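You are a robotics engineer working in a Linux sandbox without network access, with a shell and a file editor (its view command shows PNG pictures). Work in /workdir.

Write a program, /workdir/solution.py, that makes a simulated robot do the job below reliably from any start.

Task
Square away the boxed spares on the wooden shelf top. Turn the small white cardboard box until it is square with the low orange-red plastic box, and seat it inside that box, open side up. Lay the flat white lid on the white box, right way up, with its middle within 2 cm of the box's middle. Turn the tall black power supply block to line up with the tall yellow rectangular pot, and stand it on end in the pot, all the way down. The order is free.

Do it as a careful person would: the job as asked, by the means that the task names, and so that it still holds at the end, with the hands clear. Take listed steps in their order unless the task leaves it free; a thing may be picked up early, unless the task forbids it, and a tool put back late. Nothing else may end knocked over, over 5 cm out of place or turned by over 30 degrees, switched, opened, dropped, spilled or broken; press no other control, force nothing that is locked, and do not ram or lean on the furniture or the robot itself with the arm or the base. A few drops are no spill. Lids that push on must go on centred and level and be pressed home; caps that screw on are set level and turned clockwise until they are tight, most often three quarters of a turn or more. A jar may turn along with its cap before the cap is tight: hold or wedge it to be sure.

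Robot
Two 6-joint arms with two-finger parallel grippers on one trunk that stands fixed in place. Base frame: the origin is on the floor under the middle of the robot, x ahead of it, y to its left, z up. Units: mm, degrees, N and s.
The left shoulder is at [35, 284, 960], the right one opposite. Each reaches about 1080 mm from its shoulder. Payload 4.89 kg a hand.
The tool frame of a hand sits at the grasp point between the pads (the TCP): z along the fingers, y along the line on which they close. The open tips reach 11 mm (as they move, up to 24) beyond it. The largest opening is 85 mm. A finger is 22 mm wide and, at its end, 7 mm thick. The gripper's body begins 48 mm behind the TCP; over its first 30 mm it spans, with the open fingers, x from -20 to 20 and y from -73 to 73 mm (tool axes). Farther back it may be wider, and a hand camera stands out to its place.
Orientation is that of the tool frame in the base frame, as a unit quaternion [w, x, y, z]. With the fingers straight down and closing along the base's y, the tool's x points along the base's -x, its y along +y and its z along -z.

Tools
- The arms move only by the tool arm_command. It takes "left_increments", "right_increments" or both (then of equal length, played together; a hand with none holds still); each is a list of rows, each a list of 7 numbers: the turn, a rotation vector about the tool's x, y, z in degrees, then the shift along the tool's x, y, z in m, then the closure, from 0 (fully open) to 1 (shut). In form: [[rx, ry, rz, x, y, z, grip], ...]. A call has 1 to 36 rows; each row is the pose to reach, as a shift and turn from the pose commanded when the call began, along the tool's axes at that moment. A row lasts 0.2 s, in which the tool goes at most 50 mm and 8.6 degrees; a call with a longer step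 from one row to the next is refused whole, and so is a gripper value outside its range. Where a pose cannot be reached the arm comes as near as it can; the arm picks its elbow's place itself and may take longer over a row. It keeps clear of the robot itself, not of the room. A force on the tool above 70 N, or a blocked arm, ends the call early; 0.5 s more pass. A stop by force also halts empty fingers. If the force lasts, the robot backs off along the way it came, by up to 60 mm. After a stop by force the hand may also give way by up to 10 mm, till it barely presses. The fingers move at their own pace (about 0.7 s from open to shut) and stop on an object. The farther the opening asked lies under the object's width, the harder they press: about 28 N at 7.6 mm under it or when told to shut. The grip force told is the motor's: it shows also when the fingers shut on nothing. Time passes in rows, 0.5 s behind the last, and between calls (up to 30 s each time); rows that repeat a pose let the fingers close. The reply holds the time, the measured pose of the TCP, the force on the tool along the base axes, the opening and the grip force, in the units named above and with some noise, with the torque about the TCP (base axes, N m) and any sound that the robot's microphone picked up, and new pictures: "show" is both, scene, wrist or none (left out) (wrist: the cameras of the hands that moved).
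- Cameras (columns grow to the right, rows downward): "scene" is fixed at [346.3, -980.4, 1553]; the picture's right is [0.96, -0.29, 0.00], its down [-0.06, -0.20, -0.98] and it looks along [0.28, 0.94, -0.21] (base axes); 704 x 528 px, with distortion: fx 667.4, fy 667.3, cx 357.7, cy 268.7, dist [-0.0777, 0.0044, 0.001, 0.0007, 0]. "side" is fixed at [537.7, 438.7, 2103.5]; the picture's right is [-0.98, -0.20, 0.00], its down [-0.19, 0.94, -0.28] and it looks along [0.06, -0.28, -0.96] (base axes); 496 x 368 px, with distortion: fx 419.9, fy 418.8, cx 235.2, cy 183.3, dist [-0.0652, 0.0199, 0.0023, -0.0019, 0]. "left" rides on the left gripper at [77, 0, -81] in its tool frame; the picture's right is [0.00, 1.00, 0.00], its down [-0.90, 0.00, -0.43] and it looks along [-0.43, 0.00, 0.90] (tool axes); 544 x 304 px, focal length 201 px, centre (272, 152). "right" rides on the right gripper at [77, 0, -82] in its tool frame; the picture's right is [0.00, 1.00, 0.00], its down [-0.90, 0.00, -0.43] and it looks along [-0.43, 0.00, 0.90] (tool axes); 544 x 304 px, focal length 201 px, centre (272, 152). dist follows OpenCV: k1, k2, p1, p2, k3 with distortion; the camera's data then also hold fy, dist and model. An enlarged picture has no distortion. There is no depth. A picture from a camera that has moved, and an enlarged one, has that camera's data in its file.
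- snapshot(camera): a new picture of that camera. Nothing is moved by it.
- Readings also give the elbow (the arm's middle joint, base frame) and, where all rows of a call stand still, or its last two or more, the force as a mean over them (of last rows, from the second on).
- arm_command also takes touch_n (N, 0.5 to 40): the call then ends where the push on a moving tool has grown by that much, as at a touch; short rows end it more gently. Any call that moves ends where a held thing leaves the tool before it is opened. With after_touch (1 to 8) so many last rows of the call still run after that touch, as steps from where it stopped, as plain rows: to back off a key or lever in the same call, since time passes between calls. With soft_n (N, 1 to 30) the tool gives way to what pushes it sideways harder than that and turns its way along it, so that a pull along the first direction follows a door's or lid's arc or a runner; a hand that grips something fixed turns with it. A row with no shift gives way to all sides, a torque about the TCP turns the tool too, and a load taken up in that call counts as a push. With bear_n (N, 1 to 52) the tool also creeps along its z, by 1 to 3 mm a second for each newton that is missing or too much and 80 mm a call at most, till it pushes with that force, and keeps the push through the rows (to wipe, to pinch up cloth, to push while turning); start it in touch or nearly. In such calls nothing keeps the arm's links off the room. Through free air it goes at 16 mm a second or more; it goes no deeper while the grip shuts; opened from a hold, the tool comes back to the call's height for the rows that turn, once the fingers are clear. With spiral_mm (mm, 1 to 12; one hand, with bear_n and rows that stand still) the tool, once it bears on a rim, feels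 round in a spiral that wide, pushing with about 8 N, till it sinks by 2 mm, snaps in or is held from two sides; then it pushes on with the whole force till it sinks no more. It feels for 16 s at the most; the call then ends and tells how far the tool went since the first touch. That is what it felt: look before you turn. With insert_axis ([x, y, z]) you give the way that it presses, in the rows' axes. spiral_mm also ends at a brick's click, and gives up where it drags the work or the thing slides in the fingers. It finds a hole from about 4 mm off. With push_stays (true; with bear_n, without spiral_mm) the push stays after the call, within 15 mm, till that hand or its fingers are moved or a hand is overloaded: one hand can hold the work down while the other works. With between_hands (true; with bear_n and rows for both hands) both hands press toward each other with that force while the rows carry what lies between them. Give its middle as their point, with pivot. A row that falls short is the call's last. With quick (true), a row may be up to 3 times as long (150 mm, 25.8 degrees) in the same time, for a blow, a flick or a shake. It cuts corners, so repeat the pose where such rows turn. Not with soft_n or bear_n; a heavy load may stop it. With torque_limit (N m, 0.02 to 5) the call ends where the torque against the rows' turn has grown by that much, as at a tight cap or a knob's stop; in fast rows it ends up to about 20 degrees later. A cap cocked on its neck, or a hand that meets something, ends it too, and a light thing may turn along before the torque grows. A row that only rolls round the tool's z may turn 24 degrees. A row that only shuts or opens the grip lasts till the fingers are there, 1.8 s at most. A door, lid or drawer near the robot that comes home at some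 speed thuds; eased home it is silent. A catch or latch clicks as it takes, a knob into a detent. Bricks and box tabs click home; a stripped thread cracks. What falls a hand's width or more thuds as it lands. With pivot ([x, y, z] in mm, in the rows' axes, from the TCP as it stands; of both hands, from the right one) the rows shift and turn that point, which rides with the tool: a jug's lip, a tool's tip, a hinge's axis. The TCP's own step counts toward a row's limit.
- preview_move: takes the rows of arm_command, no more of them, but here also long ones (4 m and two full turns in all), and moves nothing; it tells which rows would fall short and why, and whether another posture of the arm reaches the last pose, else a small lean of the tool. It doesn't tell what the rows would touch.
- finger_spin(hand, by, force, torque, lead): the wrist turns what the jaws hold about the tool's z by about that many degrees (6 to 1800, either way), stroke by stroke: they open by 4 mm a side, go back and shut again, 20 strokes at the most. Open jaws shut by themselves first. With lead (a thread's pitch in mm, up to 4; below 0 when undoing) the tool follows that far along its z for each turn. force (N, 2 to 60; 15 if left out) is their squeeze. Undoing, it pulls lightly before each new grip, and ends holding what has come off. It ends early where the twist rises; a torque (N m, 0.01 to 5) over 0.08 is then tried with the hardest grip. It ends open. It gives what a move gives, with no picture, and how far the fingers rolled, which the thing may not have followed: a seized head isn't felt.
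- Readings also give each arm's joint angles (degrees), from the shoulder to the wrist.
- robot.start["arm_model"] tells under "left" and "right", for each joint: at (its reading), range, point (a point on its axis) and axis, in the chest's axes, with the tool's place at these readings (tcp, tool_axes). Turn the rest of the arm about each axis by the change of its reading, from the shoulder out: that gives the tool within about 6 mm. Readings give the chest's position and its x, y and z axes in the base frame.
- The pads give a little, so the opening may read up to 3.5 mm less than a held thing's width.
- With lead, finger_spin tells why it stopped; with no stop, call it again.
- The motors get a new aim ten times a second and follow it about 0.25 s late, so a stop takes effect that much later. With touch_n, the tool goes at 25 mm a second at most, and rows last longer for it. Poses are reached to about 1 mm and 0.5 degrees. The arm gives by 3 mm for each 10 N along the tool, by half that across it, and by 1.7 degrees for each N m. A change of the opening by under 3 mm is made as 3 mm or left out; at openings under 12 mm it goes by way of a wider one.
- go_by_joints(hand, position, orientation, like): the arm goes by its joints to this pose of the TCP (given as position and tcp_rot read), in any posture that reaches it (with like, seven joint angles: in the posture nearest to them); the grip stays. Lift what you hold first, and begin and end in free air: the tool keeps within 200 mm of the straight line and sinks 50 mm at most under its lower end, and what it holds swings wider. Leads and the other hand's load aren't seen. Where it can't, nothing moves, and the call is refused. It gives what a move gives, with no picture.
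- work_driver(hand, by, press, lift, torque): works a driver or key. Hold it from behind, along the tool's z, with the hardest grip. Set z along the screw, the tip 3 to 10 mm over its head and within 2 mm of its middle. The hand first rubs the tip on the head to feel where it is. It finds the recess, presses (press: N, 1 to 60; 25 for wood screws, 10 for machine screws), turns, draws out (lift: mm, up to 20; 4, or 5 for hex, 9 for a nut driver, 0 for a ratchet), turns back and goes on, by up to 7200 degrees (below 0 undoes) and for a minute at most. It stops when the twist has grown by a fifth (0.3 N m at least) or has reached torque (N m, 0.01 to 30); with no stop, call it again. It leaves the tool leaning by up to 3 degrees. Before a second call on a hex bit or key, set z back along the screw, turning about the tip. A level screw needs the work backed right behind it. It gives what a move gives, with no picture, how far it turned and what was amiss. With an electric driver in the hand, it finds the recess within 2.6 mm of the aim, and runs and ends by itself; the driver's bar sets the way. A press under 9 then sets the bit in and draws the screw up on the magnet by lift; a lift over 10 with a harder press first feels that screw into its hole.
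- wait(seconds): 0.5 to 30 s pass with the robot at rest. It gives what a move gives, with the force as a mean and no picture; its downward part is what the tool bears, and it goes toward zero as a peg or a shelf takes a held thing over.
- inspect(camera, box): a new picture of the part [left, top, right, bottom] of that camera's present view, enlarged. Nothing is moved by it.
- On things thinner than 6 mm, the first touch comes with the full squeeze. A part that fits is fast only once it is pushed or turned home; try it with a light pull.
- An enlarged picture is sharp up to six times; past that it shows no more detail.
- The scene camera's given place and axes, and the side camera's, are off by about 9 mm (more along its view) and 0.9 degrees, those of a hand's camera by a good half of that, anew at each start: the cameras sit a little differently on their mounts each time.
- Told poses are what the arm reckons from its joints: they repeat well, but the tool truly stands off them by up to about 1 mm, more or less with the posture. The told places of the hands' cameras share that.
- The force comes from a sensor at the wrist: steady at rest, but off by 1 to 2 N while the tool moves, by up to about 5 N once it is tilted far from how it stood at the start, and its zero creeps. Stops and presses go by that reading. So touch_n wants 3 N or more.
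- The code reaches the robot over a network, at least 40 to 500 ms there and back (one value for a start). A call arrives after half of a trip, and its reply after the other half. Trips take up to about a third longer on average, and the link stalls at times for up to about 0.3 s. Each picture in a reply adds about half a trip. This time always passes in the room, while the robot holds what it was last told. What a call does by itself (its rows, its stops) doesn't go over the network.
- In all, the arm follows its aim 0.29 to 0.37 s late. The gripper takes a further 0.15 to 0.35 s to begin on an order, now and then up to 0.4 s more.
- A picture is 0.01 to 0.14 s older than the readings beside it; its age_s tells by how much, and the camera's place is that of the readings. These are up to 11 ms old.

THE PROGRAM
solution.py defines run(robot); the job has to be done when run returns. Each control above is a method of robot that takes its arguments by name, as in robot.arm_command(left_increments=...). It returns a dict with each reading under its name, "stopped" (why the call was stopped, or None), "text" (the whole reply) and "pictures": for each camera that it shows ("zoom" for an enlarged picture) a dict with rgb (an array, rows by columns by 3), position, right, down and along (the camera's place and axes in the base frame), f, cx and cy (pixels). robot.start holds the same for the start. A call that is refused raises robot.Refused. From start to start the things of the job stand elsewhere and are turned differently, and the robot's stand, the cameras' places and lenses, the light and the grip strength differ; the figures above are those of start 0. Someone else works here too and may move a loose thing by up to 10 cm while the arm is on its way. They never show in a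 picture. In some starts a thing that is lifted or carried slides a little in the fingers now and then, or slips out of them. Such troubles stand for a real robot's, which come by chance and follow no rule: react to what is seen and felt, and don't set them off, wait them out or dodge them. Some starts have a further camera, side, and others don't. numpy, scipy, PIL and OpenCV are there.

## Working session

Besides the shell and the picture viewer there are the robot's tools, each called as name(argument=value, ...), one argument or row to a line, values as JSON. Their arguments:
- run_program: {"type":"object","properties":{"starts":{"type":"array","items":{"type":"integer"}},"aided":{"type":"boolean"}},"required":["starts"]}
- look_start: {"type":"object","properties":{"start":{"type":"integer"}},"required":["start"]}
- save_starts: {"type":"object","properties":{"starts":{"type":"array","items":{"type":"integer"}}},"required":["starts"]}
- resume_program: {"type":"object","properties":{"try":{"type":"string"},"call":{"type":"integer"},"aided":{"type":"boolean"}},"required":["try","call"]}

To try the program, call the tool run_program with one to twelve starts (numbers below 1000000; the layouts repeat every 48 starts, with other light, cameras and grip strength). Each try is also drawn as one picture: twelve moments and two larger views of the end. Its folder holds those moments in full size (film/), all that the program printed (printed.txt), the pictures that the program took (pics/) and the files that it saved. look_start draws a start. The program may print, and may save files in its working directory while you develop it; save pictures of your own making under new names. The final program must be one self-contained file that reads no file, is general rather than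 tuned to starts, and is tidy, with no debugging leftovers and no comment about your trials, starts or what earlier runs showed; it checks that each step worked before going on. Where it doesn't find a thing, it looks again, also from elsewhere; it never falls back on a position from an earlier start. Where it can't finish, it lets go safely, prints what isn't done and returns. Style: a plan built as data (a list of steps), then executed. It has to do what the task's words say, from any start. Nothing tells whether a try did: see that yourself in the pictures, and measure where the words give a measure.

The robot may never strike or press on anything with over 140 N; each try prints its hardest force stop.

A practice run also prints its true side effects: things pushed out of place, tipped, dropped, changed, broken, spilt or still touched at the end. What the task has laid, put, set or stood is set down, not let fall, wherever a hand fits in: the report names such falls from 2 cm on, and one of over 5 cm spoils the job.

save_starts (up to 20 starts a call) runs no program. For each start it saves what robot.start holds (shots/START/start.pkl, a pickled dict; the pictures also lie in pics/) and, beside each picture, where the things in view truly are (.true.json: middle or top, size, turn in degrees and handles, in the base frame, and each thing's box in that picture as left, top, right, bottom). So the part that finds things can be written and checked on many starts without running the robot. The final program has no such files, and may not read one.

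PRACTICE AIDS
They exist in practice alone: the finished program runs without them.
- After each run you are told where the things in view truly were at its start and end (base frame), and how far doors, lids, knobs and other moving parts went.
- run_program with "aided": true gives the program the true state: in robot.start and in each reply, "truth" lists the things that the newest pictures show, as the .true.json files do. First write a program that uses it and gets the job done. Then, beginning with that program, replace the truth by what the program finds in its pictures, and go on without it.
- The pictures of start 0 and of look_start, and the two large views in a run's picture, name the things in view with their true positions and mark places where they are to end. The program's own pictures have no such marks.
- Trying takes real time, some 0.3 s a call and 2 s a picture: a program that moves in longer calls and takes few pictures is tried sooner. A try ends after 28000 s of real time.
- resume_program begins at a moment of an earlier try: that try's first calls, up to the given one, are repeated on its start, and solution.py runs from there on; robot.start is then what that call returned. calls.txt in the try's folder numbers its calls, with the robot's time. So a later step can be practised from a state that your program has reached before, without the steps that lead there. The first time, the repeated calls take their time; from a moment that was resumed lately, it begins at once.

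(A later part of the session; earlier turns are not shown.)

View /workdir/dev/t.png

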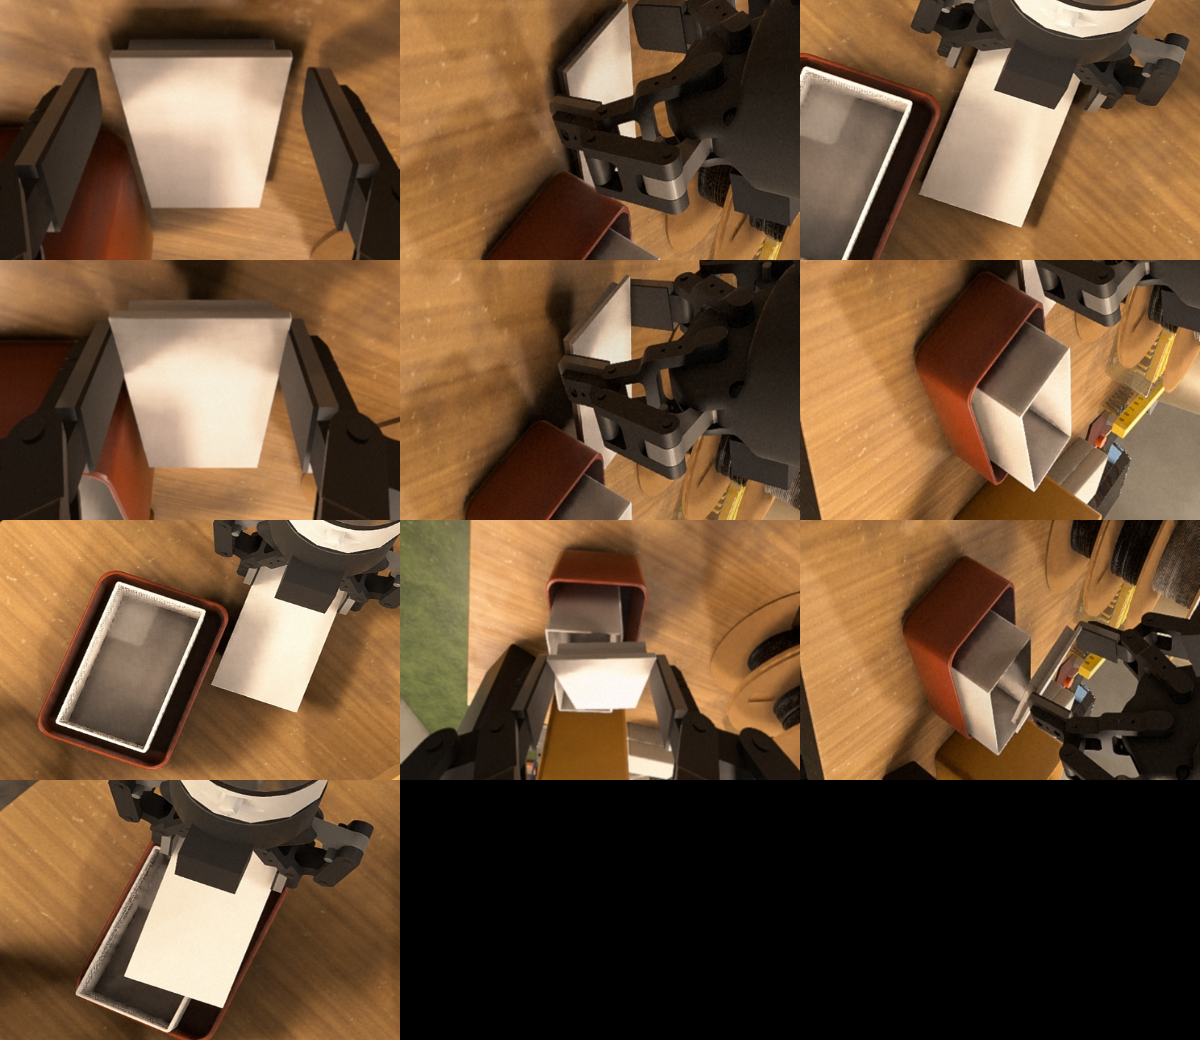

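```bash
cd /workdir; ls; ls dev dev/src; wc -l dev/src/*; cat dev/src/00_head.py dev/src/05_things.py dev/src/10_geom.py dev/src/20_arm.py dev/src/30_room.py
```

```text
dev
pics
runs
shots
solution.py
start0
dev:
__pycache__
brief.sh
build.sh
common.py
dbg.py
fallback1.py
lib.py
m1.png
m2.png
mont.py
rec.py
replay.py
src
summ.py
surv.py
t.png
t.py
t2.png
t_acc.py
t_cl.py
t_col.py
t_col2.py
t_det.py
t_ev.py
t_flip.py
t_ik.py
t_ik2.py
t_ov.py
t_plan.py
t_shape.py
t_turn.py
t_view.py
tile.py
wrap.py

dev/src:
00_head.py
05_things.py
10_geom.py
20_arm.py
30_room.py
40_motion.py
45_views.py
50_view.py
55_fit.py
57_clutter.py
60_plan.py
70_eyes.py
80_job.py
   22 dev/src/00_head.py
   26 dev/src/05_things.py
   83 dev/src/10_geom.py
  123 dev/src/20_arm.py
  149 dev/src/30_room.py
  100 dev/src/40_motion.py
   39 dev/src/45_views.py
   95 dev/src/50_view.py
  250 dev/src/55_fit.py
   38 dev/src/57_clutter.py
  434 dev/src/60_plan.py
  291 dev/src/70_eyes.py
  271 dev/src/80_job.py
 1921 total
"""Square away the boxed spares: block into the pot, white box into the red box, lid on top.

Lengths are in mm and angles in degrees. A pose is a 4x4 matrix in the base frame. A thing's frame
lies in the middle of its underside, with x along its longer level side and z up.
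"""
import copy
import functools
import itertools
from dataclasses import dataclass, field, replace

import cv2
import numpy as np
from scipy import ndimage
from scipy.linalg import block_diag
from scipy.spatial import ConvexHull
from scipy.spatial.distance import cdist
from scipy.spatial.transform import Rotation, Slerp

HANDS = ("left", "right")
UP = np.array([0.0, 0.0, 1.0])


@dataclass(frozen=True)
class Kind:
    """What a thing looks like. levels gives its outline as (height, inset) pairs, corner its upright edges' radius."""
    name: str
    size: tuple
    colour: str
    levels: tuple
    corner: float = 0.0
    floor: float = 0.0


KINDS = {
    "tray": Kind("orange-red box", (130, 90, 55), "red", ((0, 3), (3.5, 0), (54.5, 0), (55, 0.5)), corner=10, floor=4),
    "pot": Kind("yellow pot", (120, 100, 130), "yellow", ((0, 4), (4.5, 0), (129.5, 0), (130, 0.5)), corner=10, floor=4),
    "block": Kind("power supply", (90, 50, 195), "black",
                  ((0, 4), (1.2, 1.2), (4, 0), (191, 0), (193.8, 1.2), (195, 4)), corner=4),
    "box": Kind("white box", (108, 60, 85), "white", ((0, 0), (85, 0))),
    "lid": Kind("white lid", (108, 60, 11), "white", ((9, 0), (11, 0))),
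}
FLANGE = 2.5
PLUG_INSET = 3.7
UPTURNED_LID = replace(KINDS["lid"], levels=((0, 0), (FLANGE, 0), (11, PLUG_INSET)))
SHELF_HEIGHT = 1100.0
FULL_OPENING = 85.0


# ---------------------------------------------------------------- geometry

def pose(position=(0, 0, 0), rotation=None):
    matrix = np.eye(4)
    matrix[:3, 3] = position
    if rotation is not None:
        matrix[:3, :3] = rotation
    return matrix


def turn(vector):
    """The rotation matrix of a rotation vector in degrees."""
    return Rotation.from_rotvec(np.asarray(vector, float), degrees=True).as_matrix()


def turn_vector(rotation):
    return Rotation.from_matrix(rotation).as_rotvec(degrees=True)


def upright(x, y, z, yaw):
    return pose((x, y, z), turn(UP * yaw))


def shifted(frame, shift):
    return pose(shift) @ frame


def inverse(frame):
    return pose(-frame[:3, :3].T @ frame[:3, 3], frame[:3, :3].T)


def place(frame, points):
    return np.asarray(points, float) @ frame[:3, :3].T + frame[:3, 3]


def yaw_of(frame):
    return np.degrees(np.arctan2(frame[1, 0], frame[0, 0]))


def tilt_of(frame):
    return np.degrees(np.arccos(np.clip(frame[2, 2], -1, 1)))


def wrap(angle, period=360):
    return (angle + period / 2) % period - period / 2


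def apart(a, b):
    """The distance and the angle between two poses."""
    return np.linalg.norm(a[:3, 3] - b[:3, 3]), np.linalg.norm(turn_vector(a[:3, :3].T @ b[:3, :3]))


def line(a, b, step=20.0, step_turn=5.0):
    """Poses along the straight way from a to b, both included."""
    distance, angle = apart(a, b)
    share = np.linspace(0, 1, 1 + max(1, int(np.ceil(max(distance / step, angle / step_turn)))))[:, None]
    poses = np.tile(np.eye(4), (len(share), 1, 1))
    poses[:, :3, :3] = a[:3, :3] @ turn(share * turn_vector(a[:3, :3].T @ b[:3, :3]))
    poses[:, :3, 3] = a[:3, 3] + share * (b[:3, 3] - a[:3, 3])
    return poses


def tool_pose(position, heading, tilt):
    """A tool with level jaws whose fingers lean by tilt from straight down toward heading."""
    return pose(position, turn(UP * heading) @ turn((0, 180 - tilt, 0)))


def box_distance(points, frame, size):
    """The distance of points from a box that stands on frame; below 0 inside it."""
    half = np.asarray(size) / 2
    excess = np.abs((points - frame[:3, 3]) @ frame[:3, :3] - UP * half) - half
    return np.linalg.norm(np.maximum(excess, 0), axis=-1) + np.minimum(excess.max(axis=-1), 0)


def dot(a, b):
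    return (a * b).sum(axis=-1)


def soft(value, low, high):
    """0 at low, 1 at high and in proportion between them."""
    return np.clip((value - low) / (high - low), 0, 1)


# ---------------------------------------------------------------- the arms

MOVING_JOINTS = [0, 1, 3, 4, 5, 6]
JOINT_MARGINS = np.array([5, 5, 14, 5, 5, 6])
WRIST_BEND_LIMIT = 72


def tip_reach(opening):
    """How far the finger tips reach beyond the TCP at this opening."""
    return np.sqrt(57.2 ** 2 - (opening / 2 - 5.1) ** 2) - 32.3


def hand_spheres(opening):
    """Spheres (x, y, z, radius) round the fingers and round the rest of the hand, in the tool frame."""
    tip, half = tip_reach(opening), opening / 2
    fingers = [(x, side * (half + out), tip - back, radius)
               for side in (-1, 1) for x in (-6, 6)
               for out, back, radius in ((4, 5, 5), (6, 16, 7), (7, 29, 8))]
    knuckles = [(x, side * y, z, 12) for side in (-1, 1) for x in (-8, 8)
                for y, z in ((half + 17, tip - 49), (half / 2 + 39, -60), (half / 2 + 33, -75), (35, -82),
                             (28, -62))]
    body = [(-8, 0, -61, 13), (8, 0, -61, 13), (0, 0, -105, 42), (0, 0, -135, 42), (0, 0, -170, 42),
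            (-42, 0, -87, 19), (83, 0, -93, 20), (55, 0, -106, 12)]
    return np.array(fingers, float), np.array(knuckles + body, float)


class Arm:
    """Kinematics of one arm, elbow up, from the model that the robot gives."""

    def __init__(self, start, hand):
        model = start["arm_model"][hand]
        chest = pose(start["chest position"], np.array(start["chest axes"]).T)
        self.at = np.array(model["at"])[MOVING_JOINTS]
        limits = np.array(model["range"])[MOVING_JOINTS]
        self.low, self.high = limits[:, 0] + JOINT_MARGINS, limits[:, 1] - JOINT_MARGINS
        self.points = place(chest, model["point"])[MOVING_JOINTS]
        axes = np.array(model["axis"])[MOVING_JOINTS] @ chest[:3, :3].T
        self.axes = axes / np.linalg.norm(axes, axis=1, keepdims=True)
        tool_axes = Rotation.from_matrix(np.array(model["tool_axes"]).T).as_matrix()
        self.tool = chest @ pose(model["tcp"], tool_axes)

        self.base, shoulder, elbow, wrist, bend = self.points[:5]
        normal, tool_z = self.axes[1], self.tool[:3, 2]
        self.hand_length = (self.tool[:3, 3] - bend) @ tool_z
        centre = self.tool[:3, 3] - self.hand_length * tool_z
        self.offset = (centre - self.base) @ normal
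        self.wrist_length = np.linalg.norm(centre - bend)
        self.upper = np.linalg.norm(np.cross(elbow - shoulder, normal))
        self.fore = np.linalg.norm(np.cross(wrist - elbow, normal))
        senses = [UP, normal, normal, normal, centre - bend, tool_z]
        self.signs = np.sign(dot(self.axes, np.array(senses)))
        self.zero = self._angles(self.tool[None])[0]

        inboard = (wrist - elbow) @ normal * normal
        self.links = [(1, shoulder, elbow - (elbow - shoulder) @ normal * normal, 60, 3),
                      (1, shoulder + (elbow - shoulder) @ normal * normal, elbow, 62, 7),
                      (2, elbow + inboard, wrist, 50, 9), (3, wrist, bend, 48, 3),
                      (4, bend, centre, 48, 3), (4, centre - 15 * tool_z, centre + 45 * tool_z, 46, 2)]

    def _angles(self, tools):
        """The turn of each joint, about its geometric sense, for tool poses; NaN where out of reach."""
        tool_x, tool_z = tools[:, :3, 0], tools[:, :3, 2]
        centre = tools[:, :3, 3] - self.hand_length * tool_z - self.base
        with np.errstate(invalid="ignore", divide="ignore"):
            swing = np.arctan2(centre[:, 1], centre[:, 0]) - np.arcsin(self.offset / np.hypot(*centre.T[:2]))
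            outward = np.stack([np.cos(swing), np.sin(swing), 0 * swing], axis=1)
            normal = np.cross(UP, outward)
            link = np.cross(tool_z, normal)
            link /= np.linalg.norm(link, axis=1, keepdims=True)
            wrist = centre - self.wrist_length * link
            out, up = dot(wrist, outward), wrist[:, 2]
            elbow = np.arccos((out ** 2 + up ** 2 - self.upper ** 2 - self.fore ** 2) / (2 * self.upper * self.fore))
            shoulder = np.arctan2(out, up) - np.arctan2(self.fore * np.sin(elbow),
                                                        self.upper + self.fore * np.cos(elbow))
            pitch = np.arctan2(dot(link, outward), link[:, 2]) - shoulder - elbow
            bend = np.arcsin(dot(tool_z, normal))
            roll = np.arctan2(dot(np.cross(tool_x, link), tool_z), -dot(tool_x, link))
        return np.degrees(np.stack([swing, shoulder, elbow, pitch, bend, roll], axis=1))

    def joints(self, tools):
        """Joint angles for tool poses; NaN in the rows that the arm cannot take."""
        angles = self._angles(np.reshape(tools, (-1, 4, 4)))
        middle = (self.low + self.high) / 2
        joints = middle + wrap(self.at + self.signs * (angles - self.zero) - middle)
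        joints[~(self.play(joints) > 0).all(axis=1)] = np.nan
        return joints

    def play(self, joints):
        """How far each joint is from its limit. Bent to one side, the wrist brings the open fingers to the forearm."""
        play = np.minimum(joints - self.low, self.high - joints)
        pitch, bend, roll = joints[:, 3], joints[:, 4] - 90, joints[:, 5]
        fingers_clear = 50 + 0.47 * np.maximum(0, abs(wrap(roll - 60, 180)) - 18) - 0.18 * np.maximum(0, 60 - pitch)
        play[:, 4] = np.minimum(WRIST_BEND_LIMIT - abs(bend), fingers_clear - bend)
        return play

    def frames(self, joints):
        """How each link is displaced from the model's posture, for rows of joint angles."""
        joints = np.atleast_2d(joints)
        total, frames = np.eye(4), []
        for point, axis, change in zip(self.points, self.axes, (joints - self.at).T):
            step = np.tile(np.eye(4), (len(joints), 1, 1))
            step[:, :3, :3] = turn(change[:, None] * axis)
            step[:, :3, 3] = point - step[:, :3, :3] @ point
            total = total @ step
            frames.append(total)
        return frames

    def tools(self, joints):
        return self.frames(joints)[-1] @ self.tool

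    def link_spheres(self, joints):
        """Spheres (posture, sphere, xyzr) round the arm's links."""
        frames = self.frames(joints)
        return np.concatenate([carried(frames[link], np.c_[np.linspace(a, b, count), np.full(count, radius)])
                               for link, a, b, radius, count in self.links], axis=1)


def carried(frames, spheres):
    """Spheres given in a frame's own axes, at each of the frames."""
    centres = spheres[:, :3] @ frames[:, :3, :3].transpose(0, 2, 1) + frames[:, None, :3, 3]
    return np.concatenate([centres, np.broadcast_to(spheres[:, 3:], centres.shape[:2] + (1,))], axis=2)


# ---------------------------------------------------------------- what is in the way

CLUTTER_HEIGHT = 205
LOST_MARGINS = (200, 200, 10)
CELL = 10.0
GRID_ORIGIN = np.array([100.0, -1200.0])
GRID_SHAPE = (130, 240)
MAST = np.array([(-20, 0, z, 50) for z in range(900, 1750, 70)], float)


@functools.cache
def skin(name):
    """Points (as spheres of no size) all over a thing's box."""
    length, width, height = KINDS[name].size
    grid = itertools.product(np.linspace(-length / 2, length / 2, 5), np.linspace(-width / 2, width / 2, 3),
                             np.linspace(0, height, 2 + height // 45))
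    return np.array([(*point, 0) for point in grid])


class Room:
    """The shelf top, the things of the job and the clutter, as the robot believes them to be."""

    def __init__(self):
        self.top = SHELF_HEIGHT
        self.things = {}
        self.shelf = None
        self.lost = set()
        self.lid_upturned = False
        self.clutter = None
        self.clutter_allowance = 0
        self.shunned = []

    def with_thing(self, name, frame):
        """The room as it would be with that thing at frame."""
        room = copy.copy(self)
        room.things = {**self.things, name: frame}
        return room

    def upturned(self, name):
        return name == "lid" and self.lid_upturned

    def known(self, *but):
        """The poses of the things that are not lost."""
        return {name: frame for name, frame in self.things.items() if name not in (*self.lost, *but)}

    def note_footprints(self):
        """Count the ground under the things that stand on the shelf as part of it."""
        corners = [place(frame, skin(name)[:, :3])[:, :2] for name, frame in self.known().items()
                   if frame[2, 3] < self.top + 3]
        self.shelf = ConvexHull(np.vstack(corners + ([self.shelf.points[self.shelf.vertices]] if self.shelf else [])))

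    def shelf_margins(self, points):
        """How far points lie within the part of the shelf on which things have stood."""
        return -(points[..., :2] @ self.shelf.equations[:, :2].T + self.shelf.equations[:, 2]).max(axis=-1)

    def set_clutter(self, heights):
        """Take a grid of heights over the shelf top as the clutter."""
        levels = (np.arange(45) + 0.5) * CELL
        self.clutter = ndimage.distance_transform_edt(levels > heights[..., None], sampling=CELL) - CELL / 2

    def clutter_gaps(self, spheres):
        if self.clutter is None:
            return spheres[..., 2] - self.top - CLUTTER_HEIGHT - spheres[..., 3]
        index = (spheres[..., :3] - [*GRID_ORIGIN, self.top + CELL / 2]) / CELL
        distance = ndimage.map_coordinates(self.clutter, np.moveaxis(index, -1, 0), order=1, mode="nearest")
        return distance + self.clutter_allowance - spheres[..., 3]

    def thing_gaps(self, spheres, skip=()):
        gaps = np.full(spheres.shape[:-1], np.inf)
        for name, frame in self.things.items():
            if name not in skip:
                size = np.add(KINDS[name].size, LOST_MARGINS if name in self.lost else 0)
                gaps = np.minimum(gaps, box_distance(spheres[..., :3], frame, size) - spheres[..., 3])
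        return gaps

    def top_gaps(self, spheres):
        return spheres[..., 2] - self.top - spheres[..., 3]

    def gaps(self, spheres, skip=()):
        return np.minimum.reduce([self.thing_gaps(spheres, skip), self.top_gaps(spheres), self.clutter_gaps(spheres)])

    def standing_room(self, name, frames):
        """For each of a thing's poses, its gap to the other things and the clutter."""
        load = carried(np.asarray(frames), skin(name))
        return np.minimum(self.thing_gaps(load, [name]), self.clutter_gaps(load)).min(axis=1)

    def arm_gaps(self, arm, joints, skip=()):
        """For each posture, the gap between the room and those links that reach out over the shelf."""
        links = arm.link_spheres(joints)
        reaching = np.linalg.norm(links[..., :2] - arm.base[:2], axis=-1) > 300
        return np.where(reaching, self.gaps(links, skip), np.inf).min(axis=1)


def whole_arm(arm, joints, opening=FULL_OPENING):
    """Spheres (posture, sphere, xyzr) round the links, the hand and the fingers."""
    hand = carried(arm.tools(joints), np.vstack(hand_spheres(opening)))
    return np.concatenate([arm.link_spheres(joints), hand], axis=1)


def sphere_gaps(spheres, others):
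    """For each posture, the least gap between its spheres and a fixed set of others."""
    flat = spheres.reshape(-1, 4)
    gaps = cdist(flat[:, :3], others[:, :3]) - flat[:, 3:] - others[:, 3]
    return gaps.reshape(len(spheres), -1).min(axis=1)


def free_gaps(room, arm, joints, others):
    """For each posture of an arm with an empty hand, its gap to the room and to the rest of the robot."""
    links = arm.link_spheres(joints)
    hand = carried(arm.tools(joints), np.vstack(hand_spheres(FULL_OPENING)))
    own = np.linalg.norm(hand[:, :, None, :3] - links[:, None, :15, :3], axis=-1) \
        - hand[:, :, None, 3] - links[:, None, :15, 3]
    return np.minimum.reduce([room.arm_gaps(arm, joints), room.gaps(hand).min(axis=1), own.min(axis=(1, 2)),
                              sphere_gaps(np.concatenate([links, hand], axis=1), others) - 10])


def joint_line(a, b, step=3.0):
    return np.linspace(a, b, 2 + int(np.abs(b - a).max() / step))


def free_path(room, arm, start, goal, others, margin=30):
    """Postures that take an empty hand from start to goal clear of everything, or None."""
    ends = free_gaps(room, arm, np.array([start, goal]), others)

    def clear(path):
        travelled = np.r_[0, np.cumsum(np.linalg.norm(np.diff(arm.tools(path)[:, :3, 3], axis=0), axis=1))]
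        needed = np.minimum.reduce([ends[0] - 2 + 0.15 * travelled, ends[1] - 2 + 0.15 * (travelled[-1] - travelled),
                                    np.full(len(path), margin)])
        return (free_gaps(room, arm, path, others) >= needed).all()

    def length(stops):
        return np.abs(np.diff(stops, axis=0)).max(axis=1).sum()

    if clear(joint_line(start, goal)):
        return joint_line(start, goal)
    random = np.random.default_rng(0)
    routes = []
    for _ in range(250):
        fold = np.array([random.normal(0, 12), -random.uniform(0, 45), random.normal(5, 20), random.normal(0, 20), 0, 0])
        shares = [(random.uniform(0, 1),), (0, 1), (0, random.uniform(0.5, 1))][random.integers(3)]
        vias = [np.clip(start + share * (goal - start) + fold, arm.low, arm.high) for share in shares]
        routes.append([start, *vias, goal])
    for stops in sorted(routes, key=length):
        path = np.vstack([joint_line(a, b) for a, b in zip(stops, stops[1:])])
        if clear(path):
            return path
    return None
```

```bash
cd /workdir; cat dev/src/40_motion.py dev/src/45_views.py dev/src/60_plan.py
```

```text
# ---------------------------------------------------------------- moving

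class Trouble(Exception):
    """A step did not go as planned; the state has to be looked at anew."""


class Body:
    """The robot's controls, in terms of poses in the base frame."""

    def __init__(self, robot, room):
        self.robot, self.room = robot, room
        self.arms = {hand: Arm(robot.start, hand) for hand in HANDS}
        self.readings = dict(robot.start)
        self.asked_opening = dict.fromkeys(HANDS, FULL_OPENING)

    def tool(self, hand):
        rotation = Rotation.from_quat(self.readings[f"{hand}_tcp_rot"], scalar_first=True)
        return pose(self.readings[f"{hand}_position"], rotation.as_matrix())

    def joints(self, hand):
        return np.array(self.readings[f"{hand}_joint angles"])[MOVING_JOINTS]

    def opening(self, hand):
        return self.readings[f"{hand}_gripper_width"]

    def spheres(self, hand):
        return whole_arm(self.arms[hand], self.joints(hand), self.opening(hand))[0]

    def rest_of_robot(self, hand):
        return np.vstack([self.spheres(other_hand(hand)), MAST])

    def command(self, hand, poses, **options):
        """Play one call's rows; returns why it was stopped, or None."""
        back = inverse(self.tool(hand))
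        grip = float(np.clip(1 - self.asked_opening[hand] / FULL_OPENING, 0, 1))
        rows = [[*turn_vector(step[:3, :3]).tolist(), *(step[:3, 3] / 1000).tolist(), grip] for step in back @ poses]
        try:
            reply = self.robot.arm_command(**{f"{hand}_increments": rows}, **options)
        except self.robot.Refused as refusal:
            raise Trouble(f"a move of the {hand} hand was refused: {refusal}") from refusal
        self.readings.update(reply)
        return reply["stopped"]

    def follow(self, hand, poses, pace=40.0, **options):
        """Go through poses at up to pace mm a row, easing in and out; returns why it was stopped, or None."""
        rows = paced([self.tool(hand), *poses], pace)
        for first in range(0, len(rows), 36):
            stopped = self.command(hand, rows[first:first + 36], **options)
            if stopped:
                return stopped
        return None

    def go(self, hand, poses, pace=40.0, **options):
        """Follow poses through free air to their end, or raise Trouble."""
        stopped = self.follow(hand, poses, pace, **options)
        distance, angle = apart(self.tool(hand), poses[-1])
        if stopped or distance > 8 or angle > 3:
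            raise Trouble(f"the {hand} hand did not get there: {stopped or 'it fell short'}")

    def travel(self, hand, goal):
        """Take an empty hand to the posture goal."""
        arm, start = self.arms[hand], self.joints(hand)
        if np.abs(goal - start).max() < 0.3:
            return
        path = free_path(self.room, arm, start, goal, self.rest_of_robot(hand))
        if path is None:
            raise Trouble(f"no free way for the {hand} hand")
        self.go(hand, arm.tools(path[1:]))

    def set_jaws(self, hand, opening):
        self.asked_opening[hand] = opening
        self.command(hand, self.tool(hand)[None])

    def park(self, hand):
        self.travel(hand, parking(self.arms[hand]))

    def wait(self, seconds=0.5):
        self.readings.update(self.robot.wait(seconds=seconds))


def other_hand(hand):
    return HANDS[1 - HANDS.index(hand)]


def paced(poses, pace):
    """Resample a path into rows that speed up to pace mm (or a sixth as many degrees) and slow down again."""
    poses = np.array(poses)
    spans = [max(distance, 6 * angle, 1e-6) for distance, angle in map(apart, poses, poses[1:])]
    marks = np.r_[0, np.cumsum(spans)]
    for count in itertools.count(1):
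        steps = np.minimum(1, np.minimum(np.arange(1, count + 1), np.arange(count, 0, -1)) / 3) * pace
        if steps.sum() >= marks[-1]:
            break
    at = np.minimum(np.cumsum(steps) * marks[-1] / steps.sum(), marks[-1])
    rows = np.tile(np.eye(4), (count, 1, 1))
    rows[:, :3, :3] = Slerp(marks, Rotation.from_matrix(poses[:, :3, :3]))(at).as_matrix()
    rows[:, :3, 3] = np.stack([np.interp(at, marks, poses[:, axis, 3]) for axis in range(3)], axis=1)
    return rows


# ---------------------------------------------------------------- where to look from

AIM_ABOVE_AXIS = 9
HAND_CAMERA = pose((77, 0, -81), turn((0, -25.5, 0)) @ turn(UP * 90))


def parking(arm):
    """A posture with the hand drawn in, out of the other arm's way."""
    side = np.sign(arm.base[1])
    return arm.joints(tool_pose(arm.base + (270, side * 60, 470), side * 15, 0))[0]


def viewpoint(room, arm, target, others, wish, present, screens=MAST):
    """The free posture whose camera looks at target most nearly as wished, or None.

    wish holds the distance, the lean of the view from straight down, its bearing from the line between
    the arm's base and the target, and the camera's roll. The view is to pass the spheres in screens.
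    """
    grid = np.array(list(itertools.product(wish[0] * np.array([0.85, 1, 1.2, 1.5]), range(10, 71, 10),
                                           range(-80, 81, 20), range(-120, 121, 30))))
    distance, lean, bearing, roll = grid.T
    heading = bearing + np.degrees(np.arctan2(*(target - arm.base)[1::-1]))
    sight = turn(np.outer(heading, UP)) @ turn(np.outer(180 - lean, (0, 1, 0))) @ turn(np.outer(roll + 90, UP))
    cameras = np.tile(np.eye(4), (len(grid), 1, 1))
    cameras[:, :3, :3] = sight @ turn((-AIM_ABOVE_AXIS, 0, 0))
    cameras[:, :3, 3] = target - distance[:, None] * sight[:, :, 2]
    joints = arm.joints(cameras @ inverse(HAND_CAMERA))
    cost = (((grid - wish) / (wish[0] / 5, 12, 25, 45)) ** 2).sum(axis=1) + np.abs(joints - present).max(axis=1) / 150
    sight_lines = target - np.linspace(100, distance, 9).T[..., None] * sight[:, None, :, 2]
    sight_lines = np.dstack([sight_lines, np.zeros(sight_lines.shape[:2])])
    cost += 8 * soft(np.minimum(sphere_gaps(sight_lines, screens), room.thing_gaps(sight_lines).min(axis=1)), 35, 0)
    order = np.argsort(cost)[:np.isfinite(cost).sum()]
    for batch in np.array_split(order, 1 + len(order) // 60):
        free = batch[free_gaps(room, arm, joints[batch], others) > 30] if len(batch) else batch
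        if len(free):
            return joints[free[0]]
    return None


# ---------------------------------------------------------------- planning a move

PLUG_DEPTH = 8
LIFT = 22
LEAST_GAP = 4
RIM_CLEARANCES = (28, 14)
ENTRY_LEANS = (0, 6, 12)
TIP_CLEARANCE = 2.2
KNUCKLE_POINTS = np.array([(x, 0, z) for x in (-9, 0, 9) for z in (-26, -36, -46)])
DIRECT_ENOUGH = 14
REGRASP_COST = 3
SWIVEL_TURN = 30
SLOPES = (50, 56, 62, 68)
ROLL_HEIGHT = 130
CLUTTER_ALLOWANCES = (0, 8, 16, 24)


@dataclass
class Grasp:
    """The tool's pose in a thing's frame. toward is the level direction from the thing to the hand."""
    tool: np.ndarray
    toward: np.ndarray
    cost: float


@dataclass
class Move:
    """One handling of a thing, with the tool's poses along each stretch. With no target, the thing ends on the shelf."""
    style: str
    name: str
    target: str | None
    hand: str
    opening: float
    grasp: Grasp
    goal: np.ndarray
    approach: np.ndarray
    carry: np.ndarray
    descent: np.ndarray | None
    retreat: np.ndarray
    cost: float


def open_width(name):
    return KINDS[name].size[1] + 15


def grip_spots(name, tilt):
    """Groups of TCP places (back from the thing's middle, height, cost) for fingers that lean by tilt."""
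    tip = tip_reach(KINDS[name].size[1])
    sine, cosine = np.sin(np.radians(tilt)), np.cos(np.radians(tilt))
    lowest = tip * cosine + 11 * sine
    if name == "lid":
        return [[((tip * sine - 11 * cosine) * min(1, tilt / 20) + back, TIP_CLEARANCE + lowest, tilt / 20 + back / 10)
                 for back in backs] for backs in ((0, 10, 20), (30, 36), (44,))]
    if name == "box":
        return [[(back, 57 + lowest, tilt / 40 + back / 15) for back in backs] for backs in ((0, 5, 10), (15, 22, 30))]
    return [[(back, level, 15 * max(0, back - 3 * sine) / (level - 97) + max(0, level - lowest - 145) / 12)
             for back in range(0, 31, 2) for level in levels]
            for levels in (range(152, 161, 4), range(164, 170, 2), range(171, 184, 2))]


@functools.cache
def grasps(name):
    """The ways to pinch a thing across its width between the pads, with the fingers leaning along its length."""
    size, found = KINDS[name].size, []
    body = hand_spheres(size[1])[1]
    for tilt, heading in itertools.product(range(-85, 86, 5), (0, 180)):
        toward = turn(UP * heading) @ (-1.0 if tilt >= 0 else 1.0, 0, 0)
        for spots in grip_spots(name, abs(tilt)):
            for back, level, cost in sorted(spots, key=lambda spot: spot[2]):
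                tool = tool_pose(back * toward + UP * level, heading, tilt)
                spheres = carried(tool[None], body)[0]
                if box_distance(place(tool, KNUCKLE_POINTS), np.eye(4), size).min() > 0 \
                        and (spheres[:, 2] - spheres[:, 3]).min() > 6:
                    camera_below = max(0, -tilt - 25) / 40
                    found.append(Grasp(tool, toward, cost + camera_below))
                    break
    return found


def hold_depth(name, in_hand):
    """How far a thing could sink between the pads before they lose it, from the tool's pose in its frame."""
    _, width, height = KINDS[name].size
    return height - place(in_hand, [(x, 0, tip_reach(width)) for x in (-11, 11)])[:, 2].min()


def seat(room, target):
    """The pose that a thing has when it rests in or on the target."""
    depth = KINDS[target].floor or KINDS[target].size[2] - PLUG_DEPTH
    return room.things[target] @ pose(UP * depth)


def holders(room, name, frame):
    """The things in or on which a thing at frame rests."""
    return [other for other, holder in room.things.items()
            if other != name and box_distance(frame[:3, 3] * (1, 1, 0) + UP * holder[2, 3], holder, KINDS[other].size) < 8
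            and holder[2, 3] < frame[2, 3] + 2]


def clear_height(room, name, frame, clearance):
    """How far a thing at frame has to rise to be clear of what it rests in or on."""
    rims = [room.things[other][2, 3] + KINDS[other].size[2] + clearance for other in holders(room, name, frame)]
    return max([frame[2, 3] + LIFT, *rims]) - frame[2, 3]


def stretch_gap(room, arm, others, name, tools, opening, grasp=None, beside=()):
    """The least gap along the tool poses, or -inf where the arm cannot follow them.

    With a grasp the thing rides along; the things named in beside may touch it and come near the finger tips.
    """
    joints = arm.joints(tools)
    if not np.isfinite(joints).all() or np.abs(np.diff(joints, axis=0)).max(initial=0) > 25:
        return -np.inf
    fingers, body = (carried(tools, spheres) for spheres in hand_spheres(opening))
    if room.thing_gaps(fingers, [name]).min() < -2.5 or room.top_gaps(fingers).min() < 0:
        return -np.inf
    gaps = [room.arm_gaps(arm, joints, [name] * (grasp is not None)).min(), room.gaps(body, [name]).min() + 4,
            room.thing_gaps(fingers, [name, *beside]).min() + 3, room.clutter_gaps(fingers).min(),
            sphere_gaps(np.concatenate([arm.link_spheres(joints), body], axis=1), others).min() - 15]
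    if grasp is not None:
        load = carried(tools @ inverse(grasp.tool), skin(name))
        gaps += [room.thing_gaps(load, [name, *beside]).min() + 3, room.clutter_gaps(load).min() + 4]
    return min(gaps)


def gap_cost(gap):
    return np.inf if gap < LEAST_GAP else (max(0, 28 - gap) / 9) ** 2


def posture_cost(arm, tools):
    """Grows as a posture nears the arm's full stretch, a joint's end or a straight wrist."""
    play = arm.play(arm.joints(tools))
    return np.nan_to_num(((np.maximum(0, 18 - play) / 11) ** 2).sum(axis=1), nan=np.inf, posinf=np.inf)


def way_in(room, arm, others, name, tool, opening):
    """The best straight way for open fingers from free air to tool, round the thing name; with its cost."""
    best = np.inf, None
    spheres = np.vstack(hand_spheres(FULL_OPENING))
    beside = holders(room, name, room.things[name])
    for raised in (0, 0.6, 3):
        direction = (raised * UP - tool[:3, 2]) / np.linalg.norm(raised * UP - tool[:3, 2])
        starts = np.array([shifted(tool, direction * distance) for distance in range(50, 141, 10)])
        clear = np.minimum(room.gaps(carried(starts, spheres)).min(axis=1), 22)
        tools = line(starts[clear.argmax()], tool)
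        cost = posture_cost(arm, tools[:1])[0] / 2 + raised / 10 + gap_cost(clear.max() + 6)
        if cost < best[0]:
            cost += gap_cost(stretch_gap(room, arm, others, name, tools, opening, beside=beside))
            best = min(best, (cost, tools), key=lambda option: option[0])
    return best


def way_down(room, arm, others, name, grasp, goal):
    """The best way for a held thing from free air down to goal; with its cost.

    A thing that goes deep into another may enter leaning toward the hand, and straightens as it sinks.
    """
    best, beside = (np.inf, None), holders(room, name, goal)
    for clearance, lean in itertools.product(RIM_CLEARANCES, ENTRY_LEANS if "pot" in beside else (0,)):
        height = clear_height(room, name, goal, clearance) + KINDS[name].size[0] / 2 * np.sin(np.radians(lean))
        hover = goal @ pose(UP * height, turn(lean * np.cross(UP, grasp.toward)))
        cost = posture_cost(arm, np.array([hover, goal]) @ grasp.tool).sum() + lean / 4 + (RIM_CLEARANCES[0] - clearance) / 9
        if cost < best[0]:
            tools = line(hover, goal, step=12) @ grasp.tool
            cost += gap_cost(stretch_gap(room, arm, others, name, tools, KINDS[name].size[1], grasp, beside))
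            best = min(best, (cost, tools), key=lambda option: option[0])
    return best


def carry_routes(start, end, count=150):
    """Routes for a held thing, as lists of its poses: straight, staying low at first, and round about."""
    low, high = sorted((start[2, 3], end[2, 3]))
    swing = wrap(yaw_of(end) - yaw_of(start))

    def via(share, level, turned, offset=(0, 0)):
        return upright(*(start + share * (end - start))[:2, 3] + offset, level, yaw_of(start) + turned)

    yield [start, end]
    for share, extra in itertools.product((0, 0.15, 0.3, 0.45, 0.6), (0, 12, 24)):
        for turned in (share + 0.25, 1):
            yield [start, via(share, start[2, 3], share * swing), via(share + 0.1, high + extra, turned * swing), end]
    random = np.random.default_rng(0)
    for index, spread in enumerate(np.linspace(0, 1, count)):
        change = swing - 360 * np.sign(swing) * (index % 4 == 3 and abs(swing) > 90)
        yield [start, *(via(share, max(low, high + random.uniform(-120, 130) * spread ** 0.5),
                            change * np.clip(share + random.normal(0, 0.5 * spread), 0, 1), random.normal(0, 110 * spread, 2))
                        for share in sorted(random.uniform(0, 1, 2) ** 2)), end]


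def route_cost(room, stops):
    """Grows with a route's length, with how far a thing could fall along it and as it strays off the shelf."""
    cost = max(0, -room.shelf_margins(np.array(stops)[:, :3, 3]).min()) / 15
    for a, b in zip(stops, stops[1:]):
        distance, angle = apart(a, b)
        height = (a + b)[2, 3] / 2 - room.top - LIFT
        cost += max(distance, 1.5 * angle) / 200 + height * np.linalg.norm((b - a)[:2, 3]) / 15000
    return cost


def way_across(room, arm, others, name, grasp, first, last):
    """The best way for a held thing between the tool poses first and last; with its cost."""
    routes = carry_routes(first @ inverse(grasp.tool), last @ inverse(grasp.tool))
    own_gap = stretch_gap(room, arm, others, name, first[None], KINDS[name].size[1], grasp)
    best = np.inf, None
    for cost, stops in sorted(((route_cost(room, stops), stops) for stops in routes), key=lambda route: route[0]):
        if cost >= best[0]:
            break
        tools = np.vstack([line(a, b, step=15)[1:] for a, b in zip(stops, stops[1:])]) @ grasp.tool
        cost += posture_cost(arm, tools).max() / 2
        if cost < best[0]:
            gap = stretch_gap(room, arm, others, name, tools, KINDS[name].size[1], grasp)
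            cost += gap_cost(max(gap, LEAST_GAP) if gap > own_gap - 0.5 > -10 else gap)
            best = min(best, (cost, tools), key=lambda option: option[0])
    return best


def plan_delivery(room, arm, others, name, grasp, first, goal):
    """The cost and the stretches (carry, descent, retreat) that take a held thing from the tool pose first to goal."""
    cost, descent = way_down(room, arm, others, name, grasp, goal)
    if descent is not None:
        extra, retreat = way_in(room.with_thing(name, goal), arm, others, name, descent[-1], open_width(name))
        if retreat is not None:
            more, carry = way_across(room, arm, others, name, grasp, first, descent[0])
            if carry is not None:
                return cost + extra / 2 + more / 2, (carry, descent, retreat[::-1])
    return np.inf, None


def lifted(room, name, frame):
    return shifted(frame, UP * clear_height(room, name, frame, RIM_CLEARANCES[-1]))


def reach_costs(room, arm, name, frame):
    """For each grasp, how hard the arm finds it to hold the thing at frame and just above it."""
    tools = np.array([grasp.tool for grasp in grasps(name)])
    raised = lifted(room, name, frame)
    return (posture_cost(arm, frame @ tools) + posture_cost(arm, shifted(frame, (raised - frame)[:3, 3] * 0.8) @ tools)) / 2


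def both_ends(goal):
    return goal, goal @ pose(rotation=turn(UP * 180))


def pinch_costs(room, name):
    """The cost of each grasp on the thing as it lies; the tips must pinch nothing else, and failed grasps cost more."""
    width = KINDS[name].size[1]
    tools = room.things[name] @ np.array([grasp.tool for grasp in grasps(name)])
    tips = carried(tools, np.array([(x, y, tip_reach(width), 0) for x in (-11, 11) for y in (3 - width / 2, width / 2 - 3)]))
    clear = np.minimum(room.thing_gaps(tips, [name]), room.top_gaps(tips)).min(axis=1) > 1
    failures = [sum(max(apart(tool, failed)) < 14 for failed in room.shunned) for tool in tools]
    return np.where(clear, [grasp.cost for grasp in grasps(name)], np.inf) + 4 * np.array(failures)


def plan_picks(room, arms, name):
    """For each hand, the cost of taking the thing from where it is by each grasp, and the approach to it."""
    start, picks = room.things[name], {}
    for hand, arm in arms.items():
        costs = 1.5 * reach_costs(room, arm, name, start) + pinch_costs(room, name)
        ways = [way_in(room, arm, parked_rest(arms[other_hand(hand)]), name, start @ grasp.tool, open_width(name))
                if cost < np.inf else (np.inf, None) for cost, grasp in zip(costs, grasps(name))]
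        picks[hand] = costs + [way[0] for way in ways], [way[1] for way in ways]
    return picks


def plan_move(room, arms, name, picks, goal, target, limit=np.inf, patience=20):
    """The cheapest Move that takes the thing to goal (either end first), or None if none costs under limit."""
    start = room.things[name]
    options = [(cost + 2 * reach + apart(start, end)[1] / 200, cost, hand, end, grasp, approach)
               for hand, end in itertools.product(HANDS, both_ends(goal))
               for cost, approach, reach, grasp in zip(*picks[hand], reach_costs(room, arms[hand], name, end), grasps(name))]
    best, raised = None, lifted(room, name, start)
    for bound, pick_cost, hand, end, grasp, approach in sorted(options, key=lambda option: option[0]):
        if bound >= limit or patience == 0:
            break
        arm, others = arms[hand], parked_rest(arms[other_hand(hand)])
        if pick_cost + way_down(room, arm, others, name, grasp, end)[0] + 1 < limit:
            patience -= 1
            cost, stretches = plan_delivery(room, arm, others, name, grasp, raised @ grasp.tool, end)
            if pick_cost + cost < limit:
                limit = pick_cost + cost
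                best = Move("lift", name, target, hand, open_width(name), grasp, end, approach, *stretches, limit)
    return best


def turns_over(grasp):
    """Whether a grasp holds the lid by its end, with fingers that lean enough to turn it over."""
    return abs(grasp.tool[0, 3]) > 40 and tilt_of(grasp.tool) < 142


def plan_turn_over(room, arms, name, picks, limit=np.inf):
    """The cheapest Move that takes the lid by one end, rolls the wrist and stands it aslant, to tip over when let go."""
    start, best, size = room.things[name], None, KINDS[name].size
    if tilt_of(start) > 3 or holders(room, name, start):
        return None
    goal = upright(*start[:2, 3], room.top, yaw_of(start))
    for hand, arm in arms.items():
        others = parked_rest(arms[other_hand(hand)])
        for (cost, approach, grasp), slope, roll in itertools.product(zip(*picks[hand], grasps(name)), SLOPES, (-90, 90)):
            cost += slope / 20
            if cost < limit and turns_over(grasp):
                far_end = pose(-grasp.toward * size[0] / 2)
                aslant = goal @ far_end @ pose(-2 * UP, turn(slope * np.cross(grasp.toward, UP))) @ inverse(far_end)
                first, last = start @ grasp.tool, aslant @ pose(UP * size[2], turn((180, 0, 0))) @ grasp.tool
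                before, after = (pose((*tool[:2, 3], room.top + ROLL_HEIGHT), tool[:3, :3]) for tool in (first, last))
                halfway = pose((before + after)[:3, 3] / 2, before[:3, :3] @ turn(UP * roll))
                carry = np.vstack([line(shifted(first, UP * LIFT), before), line(before, halfway), line(halfway, after)])
                descent = line(after, last)
                tools = np.vstack([carry, descent])
                cost += posture_cost(arm, tools).max() + gap_cost(stretch_gap(room, arm, others, name, tools, size[1], grasp))
                if cost < limit:
                    extra, retreat = way_in(room.with_thing(name, goal), arm, others, name, last, open_width(name))
                    if cost + extra / 2 < limit:
                        limit = cost + extra / 2
                        best = Move("turn over", name, None, hand, open_width(name), grasp, goal, approach, carry, descent,
                                    retreat[::-1], limit)
    return best


@functools.cache
def parked_rest(idle_arm):
    """Spheres round the rest of the robot while the other arm is parked."""
    return np.vstack([whole_arm(idle_arm, parking(idle_arm))[0], MAST])


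def rest_spots(room, name, near):
    """Free upright poses on the shelf for a thing, the nearest to the pose near first."""
    steps = np.arange(-8, 9) * 40
    changes = sorted(itertools.product(steps, steps, range(-80, 81, 20)), key=np.linalg.norm)
    spots = np.array([upright(near[0, 3] + x, near[1, 3] + y, room.top, yaw_of(near) + yaw) for x, y, yaw in changes])
    spots = spots[room.shelf_margins(carried(spots, skin(name))).min(axis=1) > -10]
    return spots[room.standing_room(name, spots) > 14] if len(spots) else spots


def plan_transfer(room, arms, name, target):
    """The Move that gets the thing to the target, or right way up; where that is hard, one to set it down elsewhere."""
    start, goal = room.things[name], seat(room, target)

    def finish(room, picks, limit, patience):
        if room.upturned(name):
            return plan_turn_over(room, arms, name, picks, limit)
        return plan_move(room, arms, name, picks, goal, target, limit, patience)

    picks = plan_picks(room, arms, name)
    best = finish(room, picks, np.inf, 20)
    limit = best.cost if best else np.inf
    if limit < DIRECT_ENOUGH:
        return best
    pick_costs = np.array([picks[hand][0] for hand in HANDS])
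    grasp_costs = [grasp.cost for grasp in grasps(name)]

    def reaches(frame):
        return np.array([[reach_costs(room, arms[hand], name, end) for hand in HANDS] for end in both_ends(frame)])

    at_goal, spots = reaches(goal).min(axis=0) + grasp_costs, []
    if room.upturned(name):
        at_goal = np.where([turns_over(grasp) for grasp in grasps(name)], grasp_costs, np.inf)
    for spot in rest_spots(room, name, start)[:300]:
        at_spot = reaches(spot)
        crowding = gap_cost(room.standing_room(name, [spot])[0] / 2)
        spots.append(((pick_costs + at_spot).min() + (at_spot + at_goal).min() + apart(start, spot)[0] / 100 + crowding, spot))
    for rank, (bound, spot) in enumerate(sorted(spots, key=lambda option: option[0])[:20]):
        if bound == np.inf or limit < DIRECT_ENOUGH + rank:
            break
        first = plan_move(room, arms, name, picks, spot, None, 2 * (limit - REGRASP_COST), patience=4)
        if first:
            then = room.with_thing(name, first.goal)
            second = finish(then, plan_picks(then, arms, name), limit - REGRASP_COST - first.cost / 2, 4)
            if second:
                best, limit = first, REGRASP_COST + first.cost / 2 + second.cost
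    return best


def plan_slide(room, arms, style, name, opening, options):
    """The cheapest Move that slides the thing over the shelf, out of the (cost, grasp, goal) options; or None."""
    start, best, limit = room.things[name], None, np.inf
    fingers = np.vstack(hand_spheres(opening))
    for (hand, arm), (cost, grasp, goal) in itertools.product(arms.items(), options):
        tools = line(start, goal, step=10) @ grasp.tool
        cost += posture_cost(arm, tools).max()
        if cost < limit:
            others = parked_rest(arms[other_hand(hand)])
            extra, approach = way_in(room, arm, others, name, tools[0], opening)
            more, retreat = way_in(room.with_thing(name, goal), arm, others, name, tools[-1], opening)
            cost += extra + more + gap_cost(stretch_gap(room, arm, others, name, tools, opening))
            if cost < limit:
                spheres = carried(approach, fingers)
                if (box_distance(spheres[..., :3], start, KINDS[name].size) - spheres[..., 3]).min() > 0:
                    best, limit = Move(style, name, None, hand, opening, grasp, goal, approach, tools, None, retreat[::-1], cost), cost
    return best


def plan_swivel(room, arms, name):
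    """A Move that takes the thing askew and turns it where it stands, toward a grasp that an arm can reach."""
    start, options = room.things[name], []
    if name == "lid" or tilt_of(start) > 2 or holders(room, name, start):
        return None
    for skew in (-25, -18, -10, 10, 18, 25):
        goal = start @ pose(rotation=turn(UP * np.sign(skew) * SWIVEL_TURN))
        if room.standing_room(name, line(start, goal)).min() > 5:
            options += [(abs(skew) / 5, replace(grasp, tool=pose(grasp.tool[:3, 3], turn(UP * skew) @ grasp.tool[:3, :3])), goal)
                        for grasp in grasps(name)]
    return plan_slide(room, arms, "swivel", name, FULL_OPENING, options)


def plan_drag(room, arms, name):
    """A Move that draws the lid out from beside other things, under the shut finger tips."""
    start = room.things[name]
    if name != "lid" or tilt_of(start) > 50 or place(start, skin(name)[:, :3])[:, 2].min() > room.top + 8:
        return None
    goals = []
    for distance, bearing in itertools.product((30, 50, 75), range(0, 360, 20)):
        way = line(start, shifted(start, turn(UP * bearing) @ (distance, 0, 0)), step=8)
        gaps = room.standing_room(name, way)
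        if gaps.min() > gaps[0] - 1.5 and gaps[-1] > gaps[0] + 15:
            goals.append((distance / 2 - min(gaps[-1], 50) - 2 * min(0, room.shelf_margins(way[-1, :3, 3]) - 10), way[-1]))
    options = []
    for x, y, heading, tilt in itertools.product((-30, 0, 30), (-12, 0, 12), range(0, 360, 30), (0, 20)):
        tips = place(start, (x, y, KINDS[name].size[2])) + UP * (6 + tilt / 5 + tilt_of(start) / 4)
        tool = tool_pose(tips, heading, tilt) @ pose((0, 0, -tip_reach(0)))
        options += [(rank + np.hypot(x, y) / 15 + tilt / 20 + (tips[2] - room.top) / 10, Grasp(inverse(start) @ tool, UP, 0), goal)
                    for rank, (_, goal) in enumerate(sorted(goals, key=lambda option: option[0])[:2])]
    return plan_slide(room, arms, "drag", name, 0, sorted(options, key=lambda option: option[0]))


def plan_next_move(room, arms, name, target, may_slide):
    """The next Move toward putting the thing in or on the target, as far from the clutter as can be; or None."""
    above_flange = shifted(room.things[name], UP * FLANGE * room.upturned(name))
    for planner in (functools.partial(plan_transfer, target=target), *(plan_swivel, plan_drag) * may_slide):
        for room.clutter_allowance in CLUTTER_ALLOWANCES:
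            move = planner(room.with_thing(name, above_flange), arms, name)
            if move:
                return move
    room.clutter_allowance = 0
    return None
```

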